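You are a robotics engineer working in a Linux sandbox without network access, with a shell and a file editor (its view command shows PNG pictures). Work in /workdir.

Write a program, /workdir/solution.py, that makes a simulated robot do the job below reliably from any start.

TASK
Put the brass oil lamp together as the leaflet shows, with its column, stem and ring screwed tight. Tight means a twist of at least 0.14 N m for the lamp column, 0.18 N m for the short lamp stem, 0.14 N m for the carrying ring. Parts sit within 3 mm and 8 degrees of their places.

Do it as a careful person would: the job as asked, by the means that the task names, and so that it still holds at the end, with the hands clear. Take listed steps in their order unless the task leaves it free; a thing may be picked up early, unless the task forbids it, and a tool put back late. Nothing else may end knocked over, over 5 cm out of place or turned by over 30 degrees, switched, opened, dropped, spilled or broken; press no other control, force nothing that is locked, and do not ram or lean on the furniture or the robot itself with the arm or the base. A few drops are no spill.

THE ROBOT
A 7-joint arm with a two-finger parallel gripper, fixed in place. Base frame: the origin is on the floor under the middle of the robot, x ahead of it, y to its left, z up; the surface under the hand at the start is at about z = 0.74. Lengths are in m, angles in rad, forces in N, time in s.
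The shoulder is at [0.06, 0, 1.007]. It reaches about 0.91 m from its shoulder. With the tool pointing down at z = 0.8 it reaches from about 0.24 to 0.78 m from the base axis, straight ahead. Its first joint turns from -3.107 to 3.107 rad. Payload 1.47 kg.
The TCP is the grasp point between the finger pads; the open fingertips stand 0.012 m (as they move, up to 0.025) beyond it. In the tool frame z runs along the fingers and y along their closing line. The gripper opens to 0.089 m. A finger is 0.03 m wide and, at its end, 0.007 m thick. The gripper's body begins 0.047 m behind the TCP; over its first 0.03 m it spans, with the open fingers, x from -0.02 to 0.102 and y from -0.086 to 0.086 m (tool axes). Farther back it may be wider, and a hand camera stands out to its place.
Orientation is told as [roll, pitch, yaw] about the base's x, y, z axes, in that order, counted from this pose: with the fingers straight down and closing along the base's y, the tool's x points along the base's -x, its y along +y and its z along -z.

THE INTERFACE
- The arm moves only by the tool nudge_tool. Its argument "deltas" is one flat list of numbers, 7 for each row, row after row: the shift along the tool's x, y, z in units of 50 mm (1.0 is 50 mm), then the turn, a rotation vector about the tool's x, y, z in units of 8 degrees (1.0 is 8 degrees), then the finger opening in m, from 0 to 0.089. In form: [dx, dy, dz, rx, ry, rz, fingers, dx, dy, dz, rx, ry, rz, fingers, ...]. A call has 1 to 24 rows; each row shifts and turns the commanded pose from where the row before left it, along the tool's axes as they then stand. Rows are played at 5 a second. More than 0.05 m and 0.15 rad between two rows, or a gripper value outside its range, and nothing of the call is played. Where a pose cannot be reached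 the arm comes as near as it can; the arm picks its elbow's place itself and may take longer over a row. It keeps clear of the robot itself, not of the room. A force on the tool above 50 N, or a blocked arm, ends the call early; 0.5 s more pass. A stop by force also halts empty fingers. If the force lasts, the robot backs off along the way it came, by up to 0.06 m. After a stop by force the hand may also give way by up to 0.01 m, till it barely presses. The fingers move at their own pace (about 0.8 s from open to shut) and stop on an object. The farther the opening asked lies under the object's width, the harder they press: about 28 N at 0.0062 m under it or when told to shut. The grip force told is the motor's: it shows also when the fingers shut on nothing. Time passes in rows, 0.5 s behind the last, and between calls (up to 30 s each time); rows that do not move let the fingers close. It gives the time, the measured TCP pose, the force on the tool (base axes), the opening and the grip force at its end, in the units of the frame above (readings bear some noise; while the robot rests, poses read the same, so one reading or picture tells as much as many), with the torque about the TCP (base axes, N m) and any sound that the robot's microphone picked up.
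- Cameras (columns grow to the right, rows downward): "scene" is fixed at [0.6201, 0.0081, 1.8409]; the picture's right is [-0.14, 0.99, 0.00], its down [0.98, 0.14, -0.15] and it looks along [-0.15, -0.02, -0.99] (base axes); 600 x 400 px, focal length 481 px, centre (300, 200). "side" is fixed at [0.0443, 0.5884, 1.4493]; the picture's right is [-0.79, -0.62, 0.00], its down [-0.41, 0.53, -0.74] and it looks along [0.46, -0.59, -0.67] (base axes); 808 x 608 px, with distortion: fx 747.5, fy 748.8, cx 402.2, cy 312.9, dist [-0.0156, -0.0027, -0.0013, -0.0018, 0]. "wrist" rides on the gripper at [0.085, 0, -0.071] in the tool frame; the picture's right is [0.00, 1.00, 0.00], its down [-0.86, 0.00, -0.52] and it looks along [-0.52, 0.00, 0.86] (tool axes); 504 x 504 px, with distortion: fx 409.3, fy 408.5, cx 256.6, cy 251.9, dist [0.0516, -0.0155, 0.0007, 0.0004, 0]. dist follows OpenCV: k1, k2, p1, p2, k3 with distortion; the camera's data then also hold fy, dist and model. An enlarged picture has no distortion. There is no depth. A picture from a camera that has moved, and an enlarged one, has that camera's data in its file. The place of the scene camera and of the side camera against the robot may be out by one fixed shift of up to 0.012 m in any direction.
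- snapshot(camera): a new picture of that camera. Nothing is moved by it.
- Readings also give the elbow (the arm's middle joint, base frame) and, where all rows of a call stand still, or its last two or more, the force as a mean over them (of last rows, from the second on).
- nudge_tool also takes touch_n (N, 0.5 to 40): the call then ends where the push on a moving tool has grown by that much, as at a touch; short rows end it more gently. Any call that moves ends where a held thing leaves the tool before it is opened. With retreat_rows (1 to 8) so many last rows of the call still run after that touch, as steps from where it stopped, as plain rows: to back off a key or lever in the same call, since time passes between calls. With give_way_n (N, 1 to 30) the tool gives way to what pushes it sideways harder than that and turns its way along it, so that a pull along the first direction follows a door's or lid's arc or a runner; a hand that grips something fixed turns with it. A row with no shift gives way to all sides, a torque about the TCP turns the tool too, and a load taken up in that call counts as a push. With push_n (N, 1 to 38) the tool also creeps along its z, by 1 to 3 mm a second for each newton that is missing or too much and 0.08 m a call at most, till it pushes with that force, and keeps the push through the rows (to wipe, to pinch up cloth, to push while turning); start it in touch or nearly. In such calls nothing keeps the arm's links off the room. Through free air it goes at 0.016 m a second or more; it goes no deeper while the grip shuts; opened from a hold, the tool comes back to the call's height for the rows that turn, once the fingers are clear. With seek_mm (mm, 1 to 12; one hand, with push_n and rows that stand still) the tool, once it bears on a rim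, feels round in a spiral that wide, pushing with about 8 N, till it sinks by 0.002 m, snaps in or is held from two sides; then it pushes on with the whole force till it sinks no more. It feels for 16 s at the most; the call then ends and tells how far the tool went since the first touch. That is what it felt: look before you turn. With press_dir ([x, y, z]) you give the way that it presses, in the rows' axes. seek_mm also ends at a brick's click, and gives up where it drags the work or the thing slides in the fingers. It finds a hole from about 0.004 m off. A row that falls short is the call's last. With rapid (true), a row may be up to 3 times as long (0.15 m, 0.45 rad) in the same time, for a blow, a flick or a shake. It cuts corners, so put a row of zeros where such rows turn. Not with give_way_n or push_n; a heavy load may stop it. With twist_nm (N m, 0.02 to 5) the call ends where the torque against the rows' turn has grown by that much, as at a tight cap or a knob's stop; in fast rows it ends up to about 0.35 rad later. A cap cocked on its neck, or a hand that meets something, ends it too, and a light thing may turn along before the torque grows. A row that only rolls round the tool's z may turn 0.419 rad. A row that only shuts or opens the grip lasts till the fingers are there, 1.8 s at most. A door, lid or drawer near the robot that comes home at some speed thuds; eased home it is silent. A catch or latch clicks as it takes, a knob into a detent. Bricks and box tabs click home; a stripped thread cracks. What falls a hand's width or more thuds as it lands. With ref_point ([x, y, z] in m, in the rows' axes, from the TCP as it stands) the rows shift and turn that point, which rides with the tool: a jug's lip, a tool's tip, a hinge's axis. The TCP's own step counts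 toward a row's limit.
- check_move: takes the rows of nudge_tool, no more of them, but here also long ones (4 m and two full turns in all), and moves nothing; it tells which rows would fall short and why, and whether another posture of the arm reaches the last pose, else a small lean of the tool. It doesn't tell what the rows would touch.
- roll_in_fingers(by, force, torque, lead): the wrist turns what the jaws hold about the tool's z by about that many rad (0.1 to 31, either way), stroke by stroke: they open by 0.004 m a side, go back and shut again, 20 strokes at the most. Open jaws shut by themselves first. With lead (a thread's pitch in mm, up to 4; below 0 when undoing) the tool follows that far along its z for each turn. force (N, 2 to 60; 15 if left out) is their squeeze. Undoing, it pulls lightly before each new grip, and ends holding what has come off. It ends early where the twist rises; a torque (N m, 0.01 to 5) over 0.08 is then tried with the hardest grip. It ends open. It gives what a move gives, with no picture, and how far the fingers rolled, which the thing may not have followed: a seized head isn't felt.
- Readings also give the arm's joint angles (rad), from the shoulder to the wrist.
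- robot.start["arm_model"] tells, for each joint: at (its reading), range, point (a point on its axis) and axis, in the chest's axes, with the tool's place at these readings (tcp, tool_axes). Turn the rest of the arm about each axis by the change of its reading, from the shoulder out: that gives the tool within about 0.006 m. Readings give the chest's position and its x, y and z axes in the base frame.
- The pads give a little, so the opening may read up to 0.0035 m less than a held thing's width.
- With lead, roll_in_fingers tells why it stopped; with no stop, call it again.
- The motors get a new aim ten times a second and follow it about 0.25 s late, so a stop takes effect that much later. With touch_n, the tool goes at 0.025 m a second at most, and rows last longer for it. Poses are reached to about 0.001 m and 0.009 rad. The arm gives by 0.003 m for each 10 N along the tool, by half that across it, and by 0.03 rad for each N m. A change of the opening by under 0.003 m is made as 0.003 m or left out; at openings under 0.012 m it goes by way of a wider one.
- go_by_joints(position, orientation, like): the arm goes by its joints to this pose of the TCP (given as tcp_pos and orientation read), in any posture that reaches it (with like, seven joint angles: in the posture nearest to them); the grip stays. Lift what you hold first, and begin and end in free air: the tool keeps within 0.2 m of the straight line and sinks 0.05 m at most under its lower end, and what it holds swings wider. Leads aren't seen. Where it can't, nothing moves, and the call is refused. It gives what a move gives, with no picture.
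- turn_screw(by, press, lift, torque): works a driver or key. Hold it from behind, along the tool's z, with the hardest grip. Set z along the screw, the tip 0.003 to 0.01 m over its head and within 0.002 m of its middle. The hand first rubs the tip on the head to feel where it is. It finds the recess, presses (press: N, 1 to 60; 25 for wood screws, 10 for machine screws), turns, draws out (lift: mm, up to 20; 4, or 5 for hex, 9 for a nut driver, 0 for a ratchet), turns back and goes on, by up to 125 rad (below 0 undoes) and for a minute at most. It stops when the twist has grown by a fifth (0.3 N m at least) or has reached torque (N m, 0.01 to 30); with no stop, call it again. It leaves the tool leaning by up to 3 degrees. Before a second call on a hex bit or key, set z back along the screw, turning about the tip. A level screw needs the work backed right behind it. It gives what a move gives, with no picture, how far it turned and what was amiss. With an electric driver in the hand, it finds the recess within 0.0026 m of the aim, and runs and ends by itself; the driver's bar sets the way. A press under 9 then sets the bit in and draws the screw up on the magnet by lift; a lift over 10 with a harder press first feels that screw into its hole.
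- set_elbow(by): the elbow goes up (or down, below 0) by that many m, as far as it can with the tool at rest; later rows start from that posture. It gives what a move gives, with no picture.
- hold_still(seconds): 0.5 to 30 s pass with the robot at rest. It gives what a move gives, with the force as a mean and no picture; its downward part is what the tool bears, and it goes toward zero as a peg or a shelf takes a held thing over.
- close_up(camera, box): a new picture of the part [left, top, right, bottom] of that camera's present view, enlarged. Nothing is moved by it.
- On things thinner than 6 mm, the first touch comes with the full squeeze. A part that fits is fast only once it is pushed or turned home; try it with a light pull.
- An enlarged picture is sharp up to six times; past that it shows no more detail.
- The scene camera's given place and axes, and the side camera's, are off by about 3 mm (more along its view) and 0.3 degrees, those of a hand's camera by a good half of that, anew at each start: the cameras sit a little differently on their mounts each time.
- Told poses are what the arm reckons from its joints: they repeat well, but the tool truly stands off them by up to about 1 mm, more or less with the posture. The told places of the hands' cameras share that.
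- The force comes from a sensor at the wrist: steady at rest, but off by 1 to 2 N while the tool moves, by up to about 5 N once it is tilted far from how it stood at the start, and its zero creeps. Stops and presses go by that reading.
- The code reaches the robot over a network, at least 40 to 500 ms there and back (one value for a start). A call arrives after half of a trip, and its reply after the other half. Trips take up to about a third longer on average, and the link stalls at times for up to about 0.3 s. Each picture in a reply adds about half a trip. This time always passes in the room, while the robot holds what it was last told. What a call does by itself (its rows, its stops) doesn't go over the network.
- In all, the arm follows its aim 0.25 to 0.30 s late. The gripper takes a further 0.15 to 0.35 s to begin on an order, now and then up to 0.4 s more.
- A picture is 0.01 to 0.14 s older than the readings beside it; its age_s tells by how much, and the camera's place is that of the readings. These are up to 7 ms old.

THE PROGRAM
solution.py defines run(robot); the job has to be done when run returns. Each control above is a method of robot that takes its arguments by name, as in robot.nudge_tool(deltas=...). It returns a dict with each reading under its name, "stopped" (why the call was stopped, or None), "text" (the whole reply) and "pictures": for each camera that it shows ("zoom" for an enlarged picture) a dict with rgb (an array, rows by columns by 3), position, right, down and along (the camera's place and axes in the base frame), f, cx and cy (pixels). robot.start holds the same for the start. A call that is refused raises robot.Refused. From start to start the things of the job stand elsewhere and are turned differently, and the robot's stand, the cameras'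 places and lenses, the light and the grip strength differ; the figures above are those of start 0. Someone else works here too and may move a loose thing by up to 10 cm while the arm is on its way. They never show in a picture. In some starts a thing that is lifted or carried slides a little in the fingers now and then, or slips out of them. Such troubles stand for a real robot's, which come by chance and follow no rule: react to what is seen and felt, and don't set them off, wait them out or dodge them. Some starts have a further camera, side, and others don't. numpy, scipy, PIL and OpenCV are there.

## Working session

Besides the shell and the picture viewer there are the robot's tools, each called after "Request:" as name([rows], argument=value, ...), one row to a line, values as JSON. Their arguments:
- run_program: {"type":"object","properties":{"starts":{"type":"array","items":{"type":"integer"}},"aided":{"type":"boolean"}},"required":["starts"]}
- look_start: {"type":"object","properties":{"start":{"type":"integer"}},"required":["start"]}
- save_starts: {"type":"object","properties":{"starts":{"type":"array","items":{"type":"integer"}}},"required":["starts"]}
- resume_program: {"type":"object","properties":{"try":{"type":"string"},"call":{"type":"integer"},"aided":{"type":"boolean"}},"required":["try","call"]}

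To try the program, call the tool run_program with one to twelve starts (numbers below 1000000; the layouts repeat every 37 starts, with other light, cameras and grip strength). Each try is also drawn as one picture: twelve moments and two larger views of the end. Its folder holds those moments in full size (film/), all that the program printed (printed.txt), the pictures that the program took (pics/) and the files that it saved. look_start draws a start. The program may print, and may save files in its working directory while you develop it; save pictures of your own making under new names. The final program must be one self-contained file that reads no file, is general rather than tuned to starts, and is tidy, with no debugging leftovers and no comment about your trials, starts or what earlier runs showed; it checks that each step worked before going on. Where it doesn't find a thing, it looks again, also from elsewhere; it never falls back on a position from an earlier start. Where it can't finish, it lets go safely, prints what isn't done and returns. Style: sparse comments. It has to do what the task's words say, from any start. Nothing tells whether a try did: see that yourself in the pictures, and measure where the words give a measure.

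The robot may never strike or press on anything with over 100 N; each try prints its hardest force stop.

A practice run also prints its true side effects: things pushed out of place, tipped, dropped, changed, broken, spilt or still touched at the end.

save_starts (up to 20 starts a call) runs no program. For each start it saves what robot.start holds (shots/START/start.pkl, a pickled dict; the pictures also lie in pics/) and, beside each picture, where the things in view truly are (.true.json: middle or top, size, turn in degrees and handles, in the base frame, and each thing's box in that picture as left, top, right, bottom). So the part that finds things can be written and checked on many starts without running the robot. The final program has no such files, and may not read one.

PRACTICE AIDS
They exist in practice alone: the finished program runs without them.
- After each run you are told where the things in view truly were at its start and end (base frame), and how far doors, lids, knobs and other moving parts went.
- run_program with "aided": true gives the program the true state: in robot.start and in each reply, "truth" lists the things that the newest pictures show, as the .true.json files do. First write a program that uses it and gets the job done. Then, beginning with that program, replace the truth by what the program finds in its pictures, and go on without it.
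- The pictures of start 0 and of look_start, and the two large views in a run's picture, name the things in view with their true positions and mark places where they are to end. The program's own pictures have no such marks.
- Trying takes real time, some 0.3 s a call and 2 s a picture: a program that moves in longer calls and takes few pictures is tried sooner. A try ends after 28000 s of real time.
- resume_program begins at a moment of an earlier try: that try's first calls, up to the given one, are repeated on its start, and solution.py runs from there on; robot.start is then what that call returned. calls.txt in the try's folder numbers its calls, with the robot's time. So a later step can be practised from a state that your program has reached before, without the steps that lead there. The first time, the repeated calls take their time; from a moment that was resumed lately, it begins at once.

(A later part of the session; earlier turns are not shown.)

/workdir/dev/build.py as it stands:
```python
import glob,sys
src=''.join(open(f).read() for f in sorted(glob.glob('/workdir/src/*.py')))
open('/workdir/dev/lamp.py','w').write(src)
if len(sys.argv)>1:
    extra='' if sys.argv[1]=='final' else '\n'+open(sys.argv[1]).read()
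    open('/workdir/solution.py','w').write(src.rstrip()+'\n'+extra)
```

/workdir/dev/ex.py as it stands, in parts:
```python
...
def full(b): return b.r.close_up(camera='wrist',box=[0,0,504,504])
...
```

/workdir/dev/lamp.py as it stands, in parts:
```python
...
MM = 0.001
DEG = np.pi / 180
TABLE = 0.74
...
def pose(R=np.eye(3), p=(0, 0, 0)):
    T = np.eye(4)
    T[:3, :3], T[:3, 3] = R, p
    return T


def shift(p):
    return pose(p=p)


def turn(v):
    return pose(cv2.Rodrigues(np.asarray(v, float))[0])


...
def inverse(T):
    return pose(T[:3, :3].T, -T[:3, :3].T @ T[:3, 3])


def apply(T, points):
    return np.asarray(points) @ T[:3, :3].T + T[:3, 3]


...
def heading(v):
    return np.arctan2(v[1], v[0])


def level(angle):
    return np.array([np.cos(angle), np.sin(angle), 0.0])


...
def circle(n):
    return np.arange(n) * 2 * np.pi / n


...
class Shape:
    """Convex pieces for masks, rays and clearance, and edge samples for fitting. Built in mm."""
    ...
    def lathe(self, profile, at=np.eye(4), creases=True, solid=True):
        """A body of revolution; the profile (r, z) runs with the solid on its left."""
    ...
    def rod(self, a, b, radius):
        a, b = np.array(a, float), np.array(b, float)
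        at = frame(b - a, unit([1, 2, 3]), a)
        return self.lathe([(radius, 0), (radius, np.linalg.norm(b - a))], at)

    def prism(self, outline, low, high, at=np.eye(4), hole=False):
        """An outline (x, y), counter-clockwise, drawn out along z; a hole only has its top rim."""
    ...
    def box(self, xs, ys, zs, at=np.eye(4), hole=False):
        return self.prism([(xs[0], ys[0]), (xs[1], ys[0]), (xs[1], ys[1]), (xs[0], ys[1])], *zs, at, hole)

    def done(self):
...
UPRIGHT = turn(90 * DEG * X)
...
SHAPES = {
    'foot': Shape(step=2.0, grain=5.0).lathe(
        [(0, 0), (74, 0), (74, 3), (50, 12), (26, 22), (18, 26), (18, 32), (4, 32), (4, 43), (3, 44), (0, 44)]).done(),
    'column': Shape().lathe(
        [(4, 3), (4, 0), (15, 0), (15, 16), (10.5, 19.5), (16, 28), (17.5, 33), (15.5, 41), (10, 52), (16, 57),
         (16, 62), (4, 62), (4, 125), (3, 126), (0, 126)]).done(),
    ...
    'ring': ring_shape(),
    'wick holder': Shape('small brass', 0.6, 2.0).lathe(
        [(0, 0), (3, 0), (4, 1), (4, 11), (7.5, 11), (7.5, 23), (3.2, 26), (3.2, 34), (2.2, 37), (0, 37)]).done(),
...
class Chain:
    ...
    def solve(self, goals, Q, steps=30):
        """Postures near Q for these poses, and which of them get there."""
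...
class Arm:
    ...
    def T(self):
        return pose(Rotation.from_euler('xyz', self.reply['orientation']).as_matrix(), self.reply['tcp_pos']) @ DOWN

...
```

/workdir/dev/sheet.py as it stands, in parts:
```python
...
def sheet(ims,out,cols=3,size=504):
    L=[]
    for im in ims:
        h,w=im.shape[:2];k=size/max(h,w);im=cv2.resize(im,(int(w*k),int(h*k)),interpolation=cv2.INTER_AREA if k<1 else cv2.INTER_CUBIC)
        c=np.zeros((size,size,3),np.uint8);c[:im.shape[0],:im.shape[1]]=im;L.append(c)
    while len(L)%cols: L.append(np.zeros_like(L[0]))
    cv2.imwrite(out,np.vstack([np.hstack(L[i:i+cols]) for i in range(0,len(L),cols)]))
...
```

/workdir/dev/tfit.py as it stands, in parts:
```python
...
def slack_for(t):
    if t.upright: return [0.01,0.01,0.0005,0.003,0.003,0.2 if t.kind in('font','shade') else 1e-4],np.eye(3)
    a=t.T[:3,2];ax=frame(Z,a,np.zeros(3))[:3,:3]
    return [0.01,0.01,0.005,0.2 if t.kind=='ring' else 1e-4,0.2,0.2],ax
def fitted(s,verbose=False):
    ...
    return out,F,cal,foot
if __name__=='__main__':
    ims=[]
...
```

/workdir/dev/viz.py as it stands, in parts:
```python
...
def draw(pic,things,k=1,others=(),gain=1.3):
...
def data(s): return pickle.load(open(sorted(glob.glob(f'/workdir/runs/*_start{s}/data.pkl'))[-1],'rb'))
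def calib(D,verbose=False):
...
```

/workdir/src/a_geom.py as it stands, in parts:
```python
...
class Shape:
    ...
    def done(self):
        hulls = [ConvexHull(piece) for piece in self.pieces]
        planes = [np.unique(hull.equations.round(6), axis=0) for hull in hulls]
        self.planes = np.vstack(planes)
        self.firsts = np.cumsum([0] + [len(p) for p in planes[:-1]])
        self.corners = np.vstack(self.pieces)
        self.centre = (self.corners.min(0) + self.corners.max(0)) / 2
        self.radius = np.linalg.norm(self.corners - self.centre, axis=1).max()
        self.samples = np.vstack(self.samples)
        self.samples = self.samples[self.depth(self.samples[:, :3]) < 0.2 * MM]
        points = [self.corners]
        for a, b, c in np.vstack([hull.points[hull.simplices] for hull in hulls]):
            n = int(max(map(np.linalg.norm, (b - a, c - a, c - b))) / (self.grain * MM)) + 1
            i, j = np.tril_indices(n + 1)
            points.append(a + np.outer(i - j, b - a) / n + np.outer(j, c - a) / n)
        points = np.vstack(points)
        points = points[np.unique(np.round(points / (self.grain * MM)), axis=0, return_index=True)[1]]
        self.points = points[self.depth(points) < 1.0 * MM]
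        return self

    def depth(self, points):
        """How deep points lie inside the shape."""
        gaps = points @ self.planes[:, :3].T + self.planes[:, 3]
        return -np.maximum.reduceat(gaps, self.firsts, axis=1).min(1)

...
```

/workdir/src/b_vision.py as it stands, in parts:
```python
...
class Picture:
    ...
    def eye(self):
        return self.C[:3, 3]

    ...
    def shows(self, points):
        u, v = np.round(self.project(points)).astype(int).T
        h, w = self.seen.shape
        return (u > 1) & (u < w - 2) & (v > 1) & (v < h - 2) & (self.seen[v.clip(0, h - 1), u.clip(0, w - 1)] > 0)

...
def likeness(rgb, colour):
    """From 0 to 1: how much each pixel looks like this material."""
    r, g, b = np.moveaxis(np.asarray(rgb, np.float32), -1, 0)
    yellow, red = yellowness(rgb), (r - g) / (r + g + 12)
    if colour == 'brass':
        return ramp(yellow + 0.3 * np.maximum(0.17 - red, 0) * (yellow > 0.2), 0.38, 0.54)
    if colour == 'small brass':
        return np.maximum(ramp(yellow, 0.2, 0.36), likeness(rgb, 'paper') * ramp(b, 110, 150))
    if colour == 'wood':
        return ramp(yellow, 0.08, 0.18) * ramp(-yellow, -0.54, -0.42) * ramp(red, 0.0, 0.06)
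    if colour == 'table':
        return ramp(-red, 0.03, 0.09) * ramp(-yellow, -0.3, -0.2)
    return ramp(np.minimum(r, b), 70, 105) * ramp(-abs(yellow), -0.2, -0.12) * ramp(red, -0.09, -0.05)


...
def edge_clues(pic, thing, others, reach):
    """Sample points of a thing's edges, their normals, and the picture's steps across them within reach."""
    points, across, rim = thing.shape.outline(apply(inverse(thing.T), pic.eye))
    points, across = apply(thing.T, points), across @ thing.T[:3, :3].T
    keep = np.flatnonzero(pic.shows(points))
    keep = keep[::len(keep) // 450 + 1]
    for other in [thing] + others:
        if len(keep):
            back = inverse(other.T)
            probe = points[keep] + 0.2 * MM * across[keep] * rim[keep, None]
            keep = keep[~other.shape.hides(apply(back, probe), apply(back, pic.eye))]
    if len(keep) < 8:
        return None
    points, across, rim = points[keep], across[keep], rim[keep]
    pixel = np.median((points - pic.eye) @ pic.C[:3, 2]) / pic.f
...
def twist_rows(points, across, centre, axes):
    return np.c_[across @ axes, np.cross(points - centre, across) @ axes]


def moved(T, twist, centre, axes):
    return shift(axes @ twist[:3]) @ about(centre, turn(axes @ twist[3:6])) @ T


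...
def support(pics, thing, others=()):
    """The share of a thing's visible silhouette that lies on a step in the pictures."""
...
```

View /workdir/view/a.png

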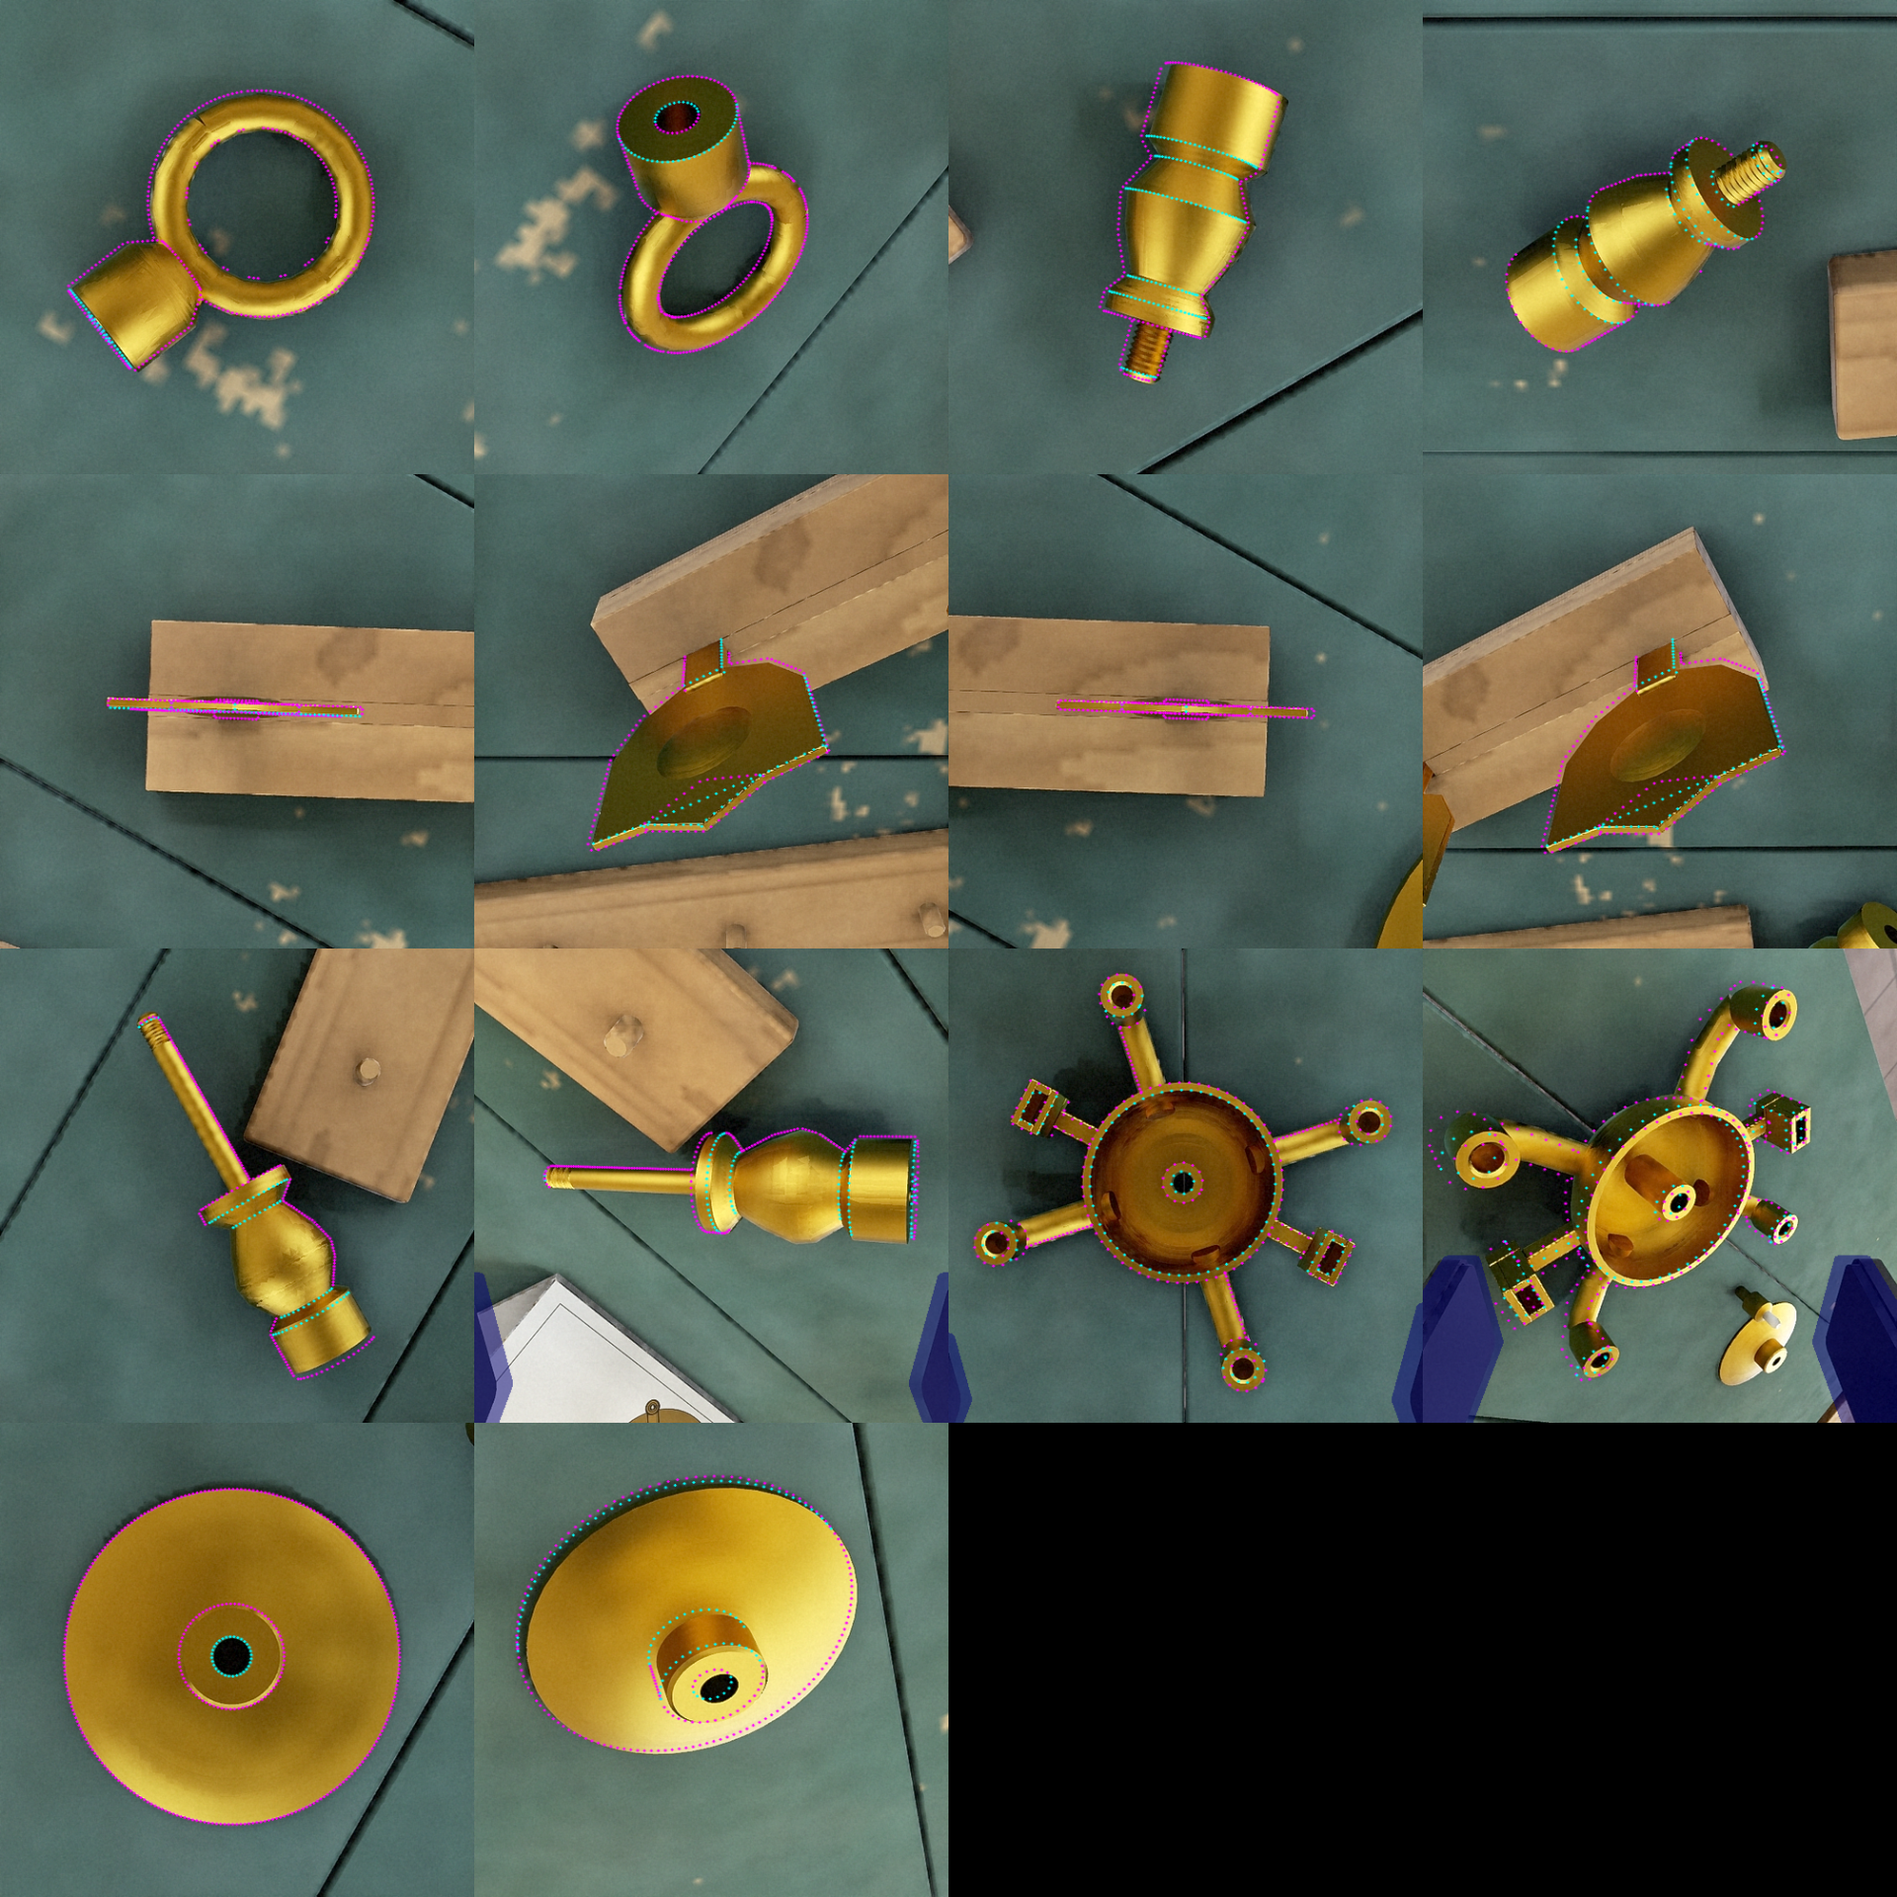

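```bash
cd /workdir; cat > dev/bundle.py <<'E'
from tfit import *
from types import SimpleNamespace as NS
from scipy.spatial import cKDTree
import scipy.sparse as sp, scipy.sparse.linalg as spl
def foot(p): return Shape(step=2.0,grain=5.0).lathe([(0,0),(p.R,0),(p.R,p.h),(50,14),(26,22),(p.rb,p.z1),(p.rb,p.zb),(p.rs,p.zb),(p.rs,p.zt-1),(p.rs-1,p.zt),(0,p.zt)])
def column(p): return Shape().lathe([(p.rh,3),(p.rh,0),(p.r0,0),(p.r0,p.z0),(p.r1,p.z1),(p.r2,p.z2),(p.r3,p.z3),(p.r4,p.z4),(p.r5,p.z5),(p.r6,p.z6),(p.r6,p.z7),(p.rs,p.z7),(p.rs,p.zt-1),(p.rs-1,p.zt),(0,p.zt)])
def stem(p): return Shape().lathe([(p.rh,3),(p.rh,0),(p.r0,0),(p.r0,p.z0),(p.r1,p.z1),(p.r3,p.z3),(p.r4,p.z4),(p.r5,p.z5),(p.r6,p.z6),(p.r6,p.z7),(p.rs,p.z7),(p.rs,p.zt-1),(p.rs-1,p.zt),(0,p.zt)])
def lid(p): return Shape().lathe([(0,0),(p.r0,0),(p.R,p.z0),(p.R,p.z0+p.t),(p.rk,p.z1),(p.rk,p.zt-1),(p.rk-1,p.zt),(p.rh,p.zt),(p.rh,17)])
def wick(p): return Shape('small brass',0.6,2.0).lathe([(0,0),(p.rs-1,0),(p.rs,1),(p.rs,p.z0),(p.R,p.z0),(p.R,p.z1),(p.rw,p.z2),(p.rw,p.z3),(p.rt,p.zt),(0,p.zt)])
def ring(p):
    s=Shape().lathe([(p.rh,3),(p.rh,0),(p.r0,0),(p.r0,p.z0),(p.r1,p.z1),(0,p.z1)]);at=shift(p.zc*Z)@UPRIGHT
    section=[(p.R+p.r*np.cos(a),p.r*np.sin(a)) for a in np.arange(18)*np.pi/8]
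    s.lathe(section,at,creases=False,solid=False)
    for angle in circle(24):
        s.pieces.append(apply(at,[r*level(angle+side)+z*Z for side in(0,np.pi/12) for r,z in section[:16:2]])*MM)
    return s
def shade(p):
    s=Shape().box((-p.w,p.w),(-p.t,p.t),(0,p.zt))
    half=[(p.x0,p.z0),(p.x1,p.z1),(p.x2,p.z2),(p.x3,p.z3),(p.x4,p.z4)]
    s.prism(half+[(0,p.z5)]+[(-x,z) for x,z in half[::-1]],-p.h,p.h,UPRIGHT)
    return s
def font(p):
    s=Shape().lathe([(0,0),(14,0),(27,5),(p.r1,p.z1),(p.r2,p.z2),(p.R,p.z3),(p.R,p.H),(p.Ri,p.H),(p.Ri,30)])
    s.lathe([(p.rt,30),(p.rt,p.Ht),(p.rh,p.Ht),(p.rh,30)])
    for angle in circle(4)+45*DEG:
        u=level(angle)
        s.rod(34*u+p.a0*Z,p.a1*u+p.a2*Z,p.ra).rod(p.a1*u+p.a2*Z,p.B*u+p.a3*Z,p.ra)
        s.lathe([(p.c0,p.cz0),(p.c1,p.cz1),(p.c1,p.C),(p.c2,p.C),(p.c2,30)],shift(p.B*u))
    for at in(np.eye(4),turn(np.pi*Z)):
        s.box((38,p.S-p.sx),(-p.by,p.by),(p.b0,p.b1),at).box((p.S-p.sx,p.S+p.sx),(-p.sy,p.sy),(p.s0,p.s1),at)
        s.box((p.S-p.hx,p.S+p.hx),(-p.hy,p.hy),(14,p.s1),at,hole=True)
    return s
B={'foot':(foot,dict(R=74,h=5,rb=18,z1=26,zb=32,rs=3.8,zt=44)),
'column':(column,dict(rh=4,r0=15,z0=16,r1=10.5,z1=19.5,r2=16,z2=28,r3=17.5,z3=33,r4=15.5,z4=41,r5=10,z5=52,r6=16,z6=57,z7=62,rs=4,zt=126)),
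'stem':(stem,dict(rh=4,r0=12.5,z0=15.3,r1=9.3,z1=18.5,r3=13.5,z3=26.5,r4=11.7,z4=35,r5=8,z5=43,r6=11,z6=47,z7=51,rs=3.8,zt=62)),
'lid':(lid,dict(r0=36,R=41,z0=2,t=2,rk=12,z1=9,zt=20,rh=4.5)),
'wick holder':(wick,dict(rs=4,z0=11,R=7.5,z1=23,rw=3.2,z2=26,z3=34,rt=2.2,zt=37)),
'ring':(ring,dict(rh=4,r0=11,z0=15,r1=7,z1=21,zc=43,R=20,r=4)),
'shade':(shade,dict(w=6,t=2.5,zt=34,x0=7,z0=30,x1=19,z1=38,x2=27,z2=53,x3=28,z3=86,x4=14,z4=87,z5=95,h=1)),
'font':(font,dict(r1=35,z1=14,r2=38.5,z2=22,z3=30,R=40,H=34,Ri=37,rt=8,Ht=34,rh=4.5,a0=18,a1=66,a2=10,a3=18,ra=5,B=78,c0=5,cz0=16,c1=8.5,cz1=22,C=36,c2=5.5,S=66,sx=6,sy=9.5,by=3,b0=20,b1=26,s0=14,s1=36,hx=3,hy=6.5))}
try:
    P=pickle.load(open('/workdir/dev/params.pkl','rb'))
    for k in B: B[k][1].update({n:v for n,v in P[k].items() if n in B[k][1]})
except FileNotFoundError: pass
def rebuild():
    J={}
    for k,(f,p) in B.items():
        p.update({n:v+1.3e-3*np.random.rand() for n,v in p.items()})
        raw=np.vstack(f(NS(**p)).samples)[:,:3];sh=f(NS(**p)).done();SHAPES[k].__dict__.update(sh.__dict__)
        D=[]
        for n in p:
            r=np.vstack(f(NS(**{**p,n:p[n]+1e-6})).samples)[:,:3]
            D.append((r-raw)/1e-9 if r.shape==raw.shape else raw*0)
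        J[k]=(cKDTree(raw),np.array(D))
    return J
if __name__=='__main__':
    J=rebuild();obs=[];starts=(0,1,3,4,9,13,14)
    for s in starts:
        out,F,cal,ft=fitted(s)
        for t,x,pics in out:
            pics=pics[1:]+(cal if t.kind=='foot' else [])
            if t.upright: t.T=pose(turn(heading(t.T[:3,0])*Z)[:3,:3],[*t.T[:2,3],TABLE+(0.006 if t.kind=='shade' else 0)])
            if support(pics[:1],t,F)>0.25: obs.append((s,t,F,pics,x))
    lens={s:np.zeros(6) for s in starts};err={}
    for it,span in enumerate((4,3,2.5,2,1.5,1.5,1.2,1,1,1)):
        span*=MM;idx={};n=0
        def slot(key,m):
            global n
            if key not in idx: idx[key]=np.arange(n,n+m);n+=m
            return idx[key]
        blocks=[];pri=[]
        for k in B: pri.append((slot(k,len(B[k][1])),np.full(len(B[k][1]),0.7e-3),0))
        for s in starts: pri.append((slot(('l',s),6),np.array([0.002]*3+[0.004]*3),0))
        res=[]
        for o,(s,t,F,pics,x) in enumerate(obs):
            sl,ax=slack_for(t);sl=np.array(sl,float)
            if t.upright: sl[2:5]=1e-5
            pri.append((slot(('t',o),6),sl,0))
            for j,p in enumerate(pics):
                key=('p',o,j if j<2 else 2+(j-2)//3);e=err.setdefault(key,np.zeros(3))
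                if key not in idx: pri.append((slot(key,3),np.full(3,0.4e-3),e))
                c=edge_clues(p,t,[f for f in F if f is not t and np.linalg.norm(f.centre-t.centre)<0.12],span)
                if not c: continue
                pts,ac,rim,places,st,px=c;sig=max(0.35*span,0.8*px)
                pull=st*np.exp(-0.5*(places/sig)**2);m=pull.sum(1)+1e-9;y=(pull*places).sum(1)/m;w=m/(m+0.15)*min(1,100/len(y))/max(sig*0.6,0.2e-3)**2
                tree,Dk=J[t.kind];i=tree.query(apply(inverse(t.T),pts))[1]
                A=np.c_[twist_rows(pts,ac,t.centre,ax),-twist_rows(pts,ac,p.eye,p.C[:3,:3]),-ac,np.einsum('kij,ij->ik',Dk[:,i],ac@t.T[:3,:3])]
                blocks.append((np.r_[idx['t',o],idx['l',s],idx[key],idx[t.kind]],A,w,y));res.append(np.sqrt((w*y*y).sum()/w.sum()))
        H=np.zeros((n,n));g=np.zeros(n)
        for ii,sg,e in pri: H[ii,ii]+=1/sg**2;g[ii]-=e/sg**2
        for ii,A,w,y in blocks: H[np.ix_(ii,ii)]+=(A.T*w)@A;g[ii]+=A.T@(w*y)
        d=np.linalg.solve(H,g)
        for k in B:
            for nme,v in zip(B[k][1],d[idx[k]]): B[k][1][nme]+=v*1000
        for s in starts: lens[s]+=d[idx['l',s]]
        for o,(s,t,F,pics,x) in enumerate(obs):
            t.T=moved(t.T,d[idx['t',o]],t.centre,slack_for(t)[1])
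            for j,p in enumerate(pics):
                key=('p',o,j if j<2 else 2+(j-2)//3);l=d[idx['l',s]]
                p.C=shift(d[idx[key]])@p.C@shift(l[:3])@turn(l[3:])
        for key in err: err[key]=err[key]+d[idx[key]]
        J=rebuild();print(it,np.mean(res)*1000,np.std(list(err.values()),0)*1000,flush=True)
    for k in B: print(k,{n:round(float(v),2) for n,v in B[k][1].items()})
    for s in starts: print(s,lens[s]*1000)
    pickle.dump({k:B[k][1] for k in B},open('/workdir/dev/params.pkl','wb'))
    ims=[draw(p,[t],others=F) for s,t,F,pics,x in obs if s==int(sys.argv[1]) and t.kind in sys.argv[2].split(',') for p in pics[:2]]
    sheet(ims,'/workdir/view/a.png',4,490)
E
time python3 dev/bundle.py 0 font,lid,foot,shade,column
```

```text
0 0.49159732812086465 [0.1258 0.1073 0.1103]
1 0.2835659211859941 [0.1528 0.1452 0.1473]
2 0.22794937458067663 [0.1706 0.1709 0.1653]
3 0.19671187453033248 [0.1833 0.1922 0.1834]
4 0.16849358614845245 [0.2    0.2155 0.2092]
5 0.15703552482736124 [0.2045 0.2197 0.2132]
6 0.13893367138831683 [0.2151 0.2327 0.2332]
7 0.12429293000010201 [0.2248 0.2452 0.2546]
8 0.11935718934535565 [0.2268 0.2471 0.2566]
9 0.11726029152913535 [0.2269 0.2479 0.2573]
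foot {'R': 74.69, 'h': 4.91, 'rb': 18.19, 'z1': 25.27, 'zb': 32.09, 'rs': 3.96, 'zt': 43.92}
column {'rh': 4.28, 'r0': 14.92, 'z0': 15.2, 'r1': 10.65, 'z1': 18.19, 'r2': 16.46, 'z2': 26.39, 'r3': 17.42, 'z3': 32.25, 'r4': 14.06, 'z4': 42.11, 'r5': 9.93, 'z5': 50.41, 'r6': 16.0, 'z6': 55.44, 'z7': 60.57, 'rs': 3.9, 'zt': 126.38}
stem {'rh': 4.32, 'r0': 12.43, 'z0': 15.22, 'r1': 8.81, 'z1': 18.21, 'r3': 13.45, 'z3': 26.26, 'r4': 11.87, 'z4': 33.3, 'r5': 7.84, 'z5': 42.42, 'r6': 10.99, 'z6': 46.53, 'z7': 50.55, 'rs': 3.68, 'zt': 62.44}
lid {'r0': 36.01, 'R': 41.2, 'z0': 1.32, 't': 1.78, 'rk': 12.05, 'z1': 9.12, 'zt': 21.12, 'rh': 4.44}
wick holder {'rs': 3.89, 'z0': 12.03, 'R': 7.57, 'z1': 24.17, 'rw': 3.19, 'z2': 26.49, 'z3': 36.33, 'rt': 3.23, 'zt': 36.14}
ring {'rh': 4.32, 'r0': 10.99, 'z0': 15.03, 'r1': 6.9, 'z1': 20.16, 'zc': 42.17, 'R': 19.89, 'r': 3.77}
shade {'w': 5.57, 't': 2.78, 'zt': 37.22, 'x0': 6.42, 'z0': 31.55, 'x1': 19.0, 'z1': 40.29, 'x2': 26.97, 'z2': 55.14, 'x3': 27.97, 'z3': 87.16, 'x4': 14.01, 'z4': 88.14, 'z5': 96.2, 'h': 0.92}
font {'r1': 37.2, 'z1': 15.12, 'r2': 40.09, 'z2': 20.87, 'z3': 31.8, 'R': 40.24, 'H': 35.06, 'Ri': 37.03, 'rt': 8.08, 'Ht': 35.07, 'rh': 4.4, 'a0': 12.73, 'a1': 60.95, 'a2': 10.19, 'a3': 14.97, 'ra': 6.17, 'B': 78.39, 'c0': 5.76, 'cz0': 15.61, 'c1': 8.53, 'cz1': 22.25, 'C': 37.14, 'c2': 5.39, 'S': 66.34, 'sx': 5.95, 'sy': 9.44, 'by': 4.01, 'b0': 21.35, 'b1': 21.47, 's0': 15.28, 's1': 36.93, 'hx': 2.96, 'hy': 6.5}
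0 [ 0.0808 -0.0904 -2.0055 -1.5587 -0.6616  1.6873]
1 [-0.0554  0.1267 -1.9022 -0.3854  0.3455 -0.7039]
3 [ 0.0381  0.3015 -2.1239 -0.0966 -0.0838 -0.5228]
4 [-0.2258  0.109  -1.7374 -0.0526  1.2916 -1.9379]
9 [-0.1361  0.193  -1.9035 -0.1089  0.6509 -0.2035]
13 [ 0.108   0.2451 -2.1269 -0.5165 -1.1243  3.0607]
14 [ 0.1504  0.1519 -2.217  -1.0607 -0.9677  1.4064]
real	0m47.385s
user	0m54.836s
sys	0m3.180s
```

View /workdir/view/a.png

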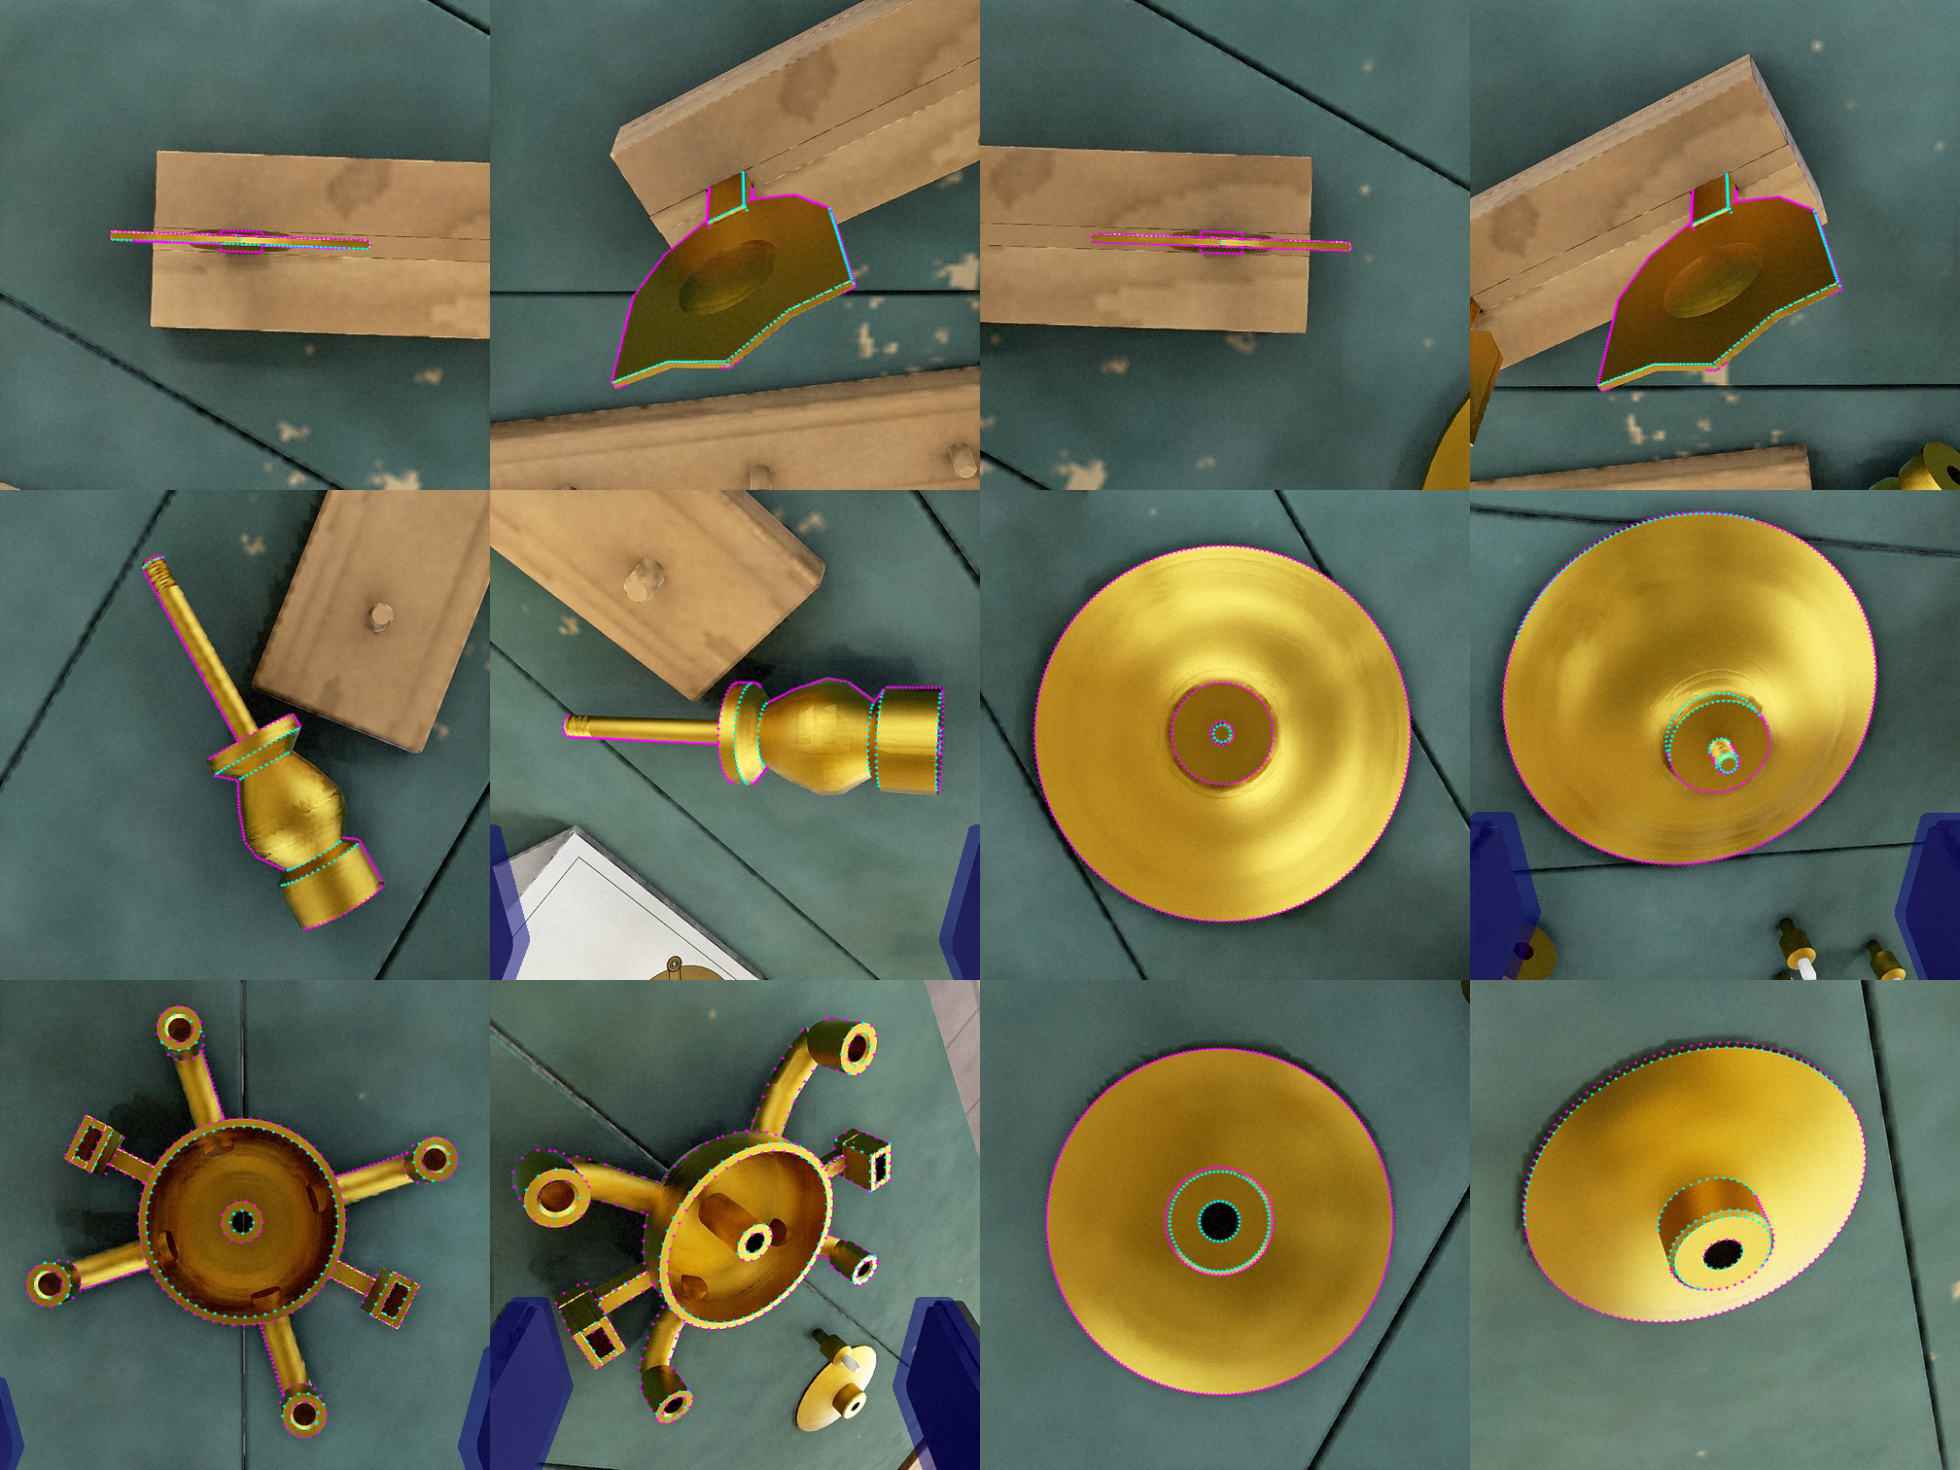

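```bash
cd /workdir; python3 - <<'E'
s=open('src/a_geom.py').read()
s=s.replace('''        self.samples = self.samples[self.depth(self.samples[:, :3]) < 0.2 * MM]
''','''        self.samples = np.random.default_rng(0).permutation(self.samples[self.depth(self.samples[:, :3]) < 0.2 * MM])
''')
open('src/a_geom.py','w').write(s)
s=open('src/b_vision.py').read()
s=s.replace('''    keep = np.flatnonzero(pic.shows(points))
    keep = keep[::len(keep) // 450 + 1]
''','''    keep = np.flatnonzero(pic.shows(points))[:600]
''')
open('src/b_vision.py','w').write(s)
s=open('dev/bundle.py').read()
s=s.replace("for k in B: pri.append((slot(k,len(B[k][1])),np.full(len(B[k][1]),0.7e-3),0))",
"""for k in B:
            fx=FIX.get(k,{});p=B[k][1]
            pri.append((slot(k,len(p)),np.array([0.004e-3 if n_ in fx else 0.7e-3 for n_ in p]),np.array([(p[n_]-fx[n_])*1e-3 if n_ in fx else 0 for n_ in p])))
        pri.append((slot('f',3),np.array([0.01,1e-3,1e-3]),0))""")
s=s.replace("if __name__","FIX={'font':dict(B=78,S=66,R=40),'foot':dict(R=74),'lid':dict(R=41),'column':dict(z7=60,z5=50),'shade':dict(x3=28,z5=95)}\nif __name__")
s=s.replace("np.einsum('kij,ij->ik',Dk[:,i],ac@t.T[:3,:3])]","np.einsum('kij,ij->ik',Dk[:,i],ac@t.T[:3,:3]),-((pts-p.eye)@p.C[:3,2])*(ac@p.C[:3,2]),(ac@p.C[:3,:2])*((pts-p.eye)@p.C[:3,2])[:,None]*409/p.f]").replace("idx[key],idx[t.kind]]","idx[key],idx[t.kind],idx['f']]")
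s=s.replace("@shift(l[:3])@turn(l[3:])\n","@shift(l[:3])@turn(l[3:]);p.f*=1+d[idx['f']][0];p.middle=p.middle+409*d[idx['f']][1:]\n")
s=s.replace("        for key in err:","        FS=globals().get('FS',0)+d[idx['f']]\n        for key in err:").replace("flush=True)","FS*[1,409,409],flush=True)")
s=s.replace("lens[s]*1000)","lens[s]*1000,calib(data(s))[0][:3,3]*1000)")
open('dev/bundle.py','w').write(s)
E
python3 dev/build.py; time python3 dev/bundle.py 9 "wick holder,ring,stem"
```

```text
0 0.3748814276972036 [0.1255 0.1262 0.1237] [-0.0007 -0.1487 -0.0703]
1 0.2620207405477896 [0.1632 0.1604 0.135 ] [-0.0013 -0.1843  0.0234]
2 0.21929893997472563 [0.1886 0.1785 0.1509] [-0.001  -0.2538  0.0279]
3 0.19261835621548157 [0.2104 0.1973 0.1691] [-0.0005 -0.2904 -0.0012]
4 0.1658626346850509 [0.2322 0.2181 0.1974] [ 0.    -0.272  0.054]
5 0.15581803461431748 [0.2345 0.2251 0.2028] [ 0.0002 -0.2817  0.118 ]
6 0.13906503023374966 [0.2484 0.2459 0.2266] [ 0.0004 -0.2588  0.1125]
7 0.12564940287496124 [0.2607 0.2697 0.2468] [ 0.001  -0.2472  0.0249]
8 0.12047646199743622 [0.2632 0.2749 0.2481] [ 0.0012 -0.2536 -0.021 ]
9 0.11011771278930643 [0.2621 0.275  0.2476] [ 0.0014 -0.2615 -0.0537]
foot {'R': 74.0, 'h': 5.19, 'rb': 18.02, 'z1': 25.42, 'zb': 32.18, 'rs': 3.92, 'zt': 43.91}
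column {'rh': 4.26, 'r0': 14.8, 'z0': 15.04, 'r1': 10.55, 'z1': 18.0, 'r2': 16.26, 'z2': 25.97, 'r3': 17.27, 'z3': 32.01, 'r4': 13.83, 'z4': 42.06, 'r5': 9.8, 'z5': 50.0, 'r6': 15.86, 'z6': 54.93, 'z7': 60.0, 'rs': 3.78, 'zt': 125.59}
stem {'rh': 4.29, 'r0': 12.34, 'z0': 15.12, 'r1': 8.77, 'z1': 18.1, 'r3': 13.36, 'z3': 26.11, 'r4': 11.79, 'z4': 33.11, 'r5': 7.78, 'z5': 42.17, 'r6': 10.9, 'z6': 46.16, 'z7': 50.24, 'rs': 3.66, 'zt': 62.08}
lid {'r0': 36.02, 'R': 41.0, 'z0': 0.88, 't': 1.75, 'rk': 11.99, 'z1': 8.64, 'zt': 20.58, 'rh': 4.42}
wick holder {'rs': 3.86, 'z0': 11.97, 'R': 7.52, 'z1': 24.0, 'rw': 3.16, 'z2': 26.3, 'z3': 36.64, 'rt': 2.22, 'zt': 36.98}
ring {'rh': 4.28, 'r0': 10.91, 'z0': 15.05, 'r1': 6.79, 'z1': 20.04, 'zc': 41.92, 'R': 19.76, 'r': 3.74}
shade {'w': 5.53, 't': 2.77, 'zt': 36.28, 'x0': 6.39, 'z0': 30.49, 'x1': 18.95, 'z1': 39.24, 'x2': 26.87, 'z2': 53.95, 'x3': 28.0, 'z3': 85.99, 'x4': 14.02, 'z4': 86.98, 'z5': 95.0, 'h': 0.91}
font {'r1': 37.12, 'z1': 14.95, 'r2': 39.87, 'z2': 20.49, 'z3': 32.34, 'R': 40.0, 'H': 34.6, 'Ri': 36.82, 'rt': 8.03, 'Ht': 34.61, 'rh': 4.38, 'a0': 12.78, 'a1': 57.95, 'a2': 9.71, 'a3': 14.4, 'ra': 6.13, 'B': 78.0, 'c0': 5.86, 'cz0': 15.58, 'c1': 8.48, 'cz1': 21.78, 'C': 36.63, 'c2': 5.36, 'S': 66.0, 'sx': 5.92, 'sy': 9.38, 'by': 4.01, 'b0': 21.04, 'b1': 21.01, 's0': 14.99, 's1': 36.45, 'hx': 2.97, 'hy': 6.46}
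0 [ 0.03    0.4448  1.0721  1.6063 -0.8972  1.6746] [ 0.2357 -0.01    2.1072]
1 [-0.1614  0.6563  1.1429  2.6945  0.435  -1.1698] [ 0.7216 -1.5512  3.2854]
3 [ 0.0244  0.7609  1.0662  2.8117 -0.4431 -0.0478] [-1.1317 -1.4523 -2.0838]
4 [-0.2708  0.6486  1.3374  3.1996  1.2349 -2.1799] [-1.0128 -0.9688  2.6759]
9 [-0.2083  0.7419  1.2023  3.2175  0.4701 -0.1562] [ 0.6311 -0.5215  1.3428]
13 [ 0.1246  0.7833  0.986   2.8447 -1.6323  3.3642] [-0.0845  0.6761  3.595 ]
14 [ 0.1589  0.6923  0.9367  2.3577 -1.2951  1.5831] [-1.5396  0.6414  0.2279]
real	0m48.978s
user	1m6.476s
sys	0m3.167s
```

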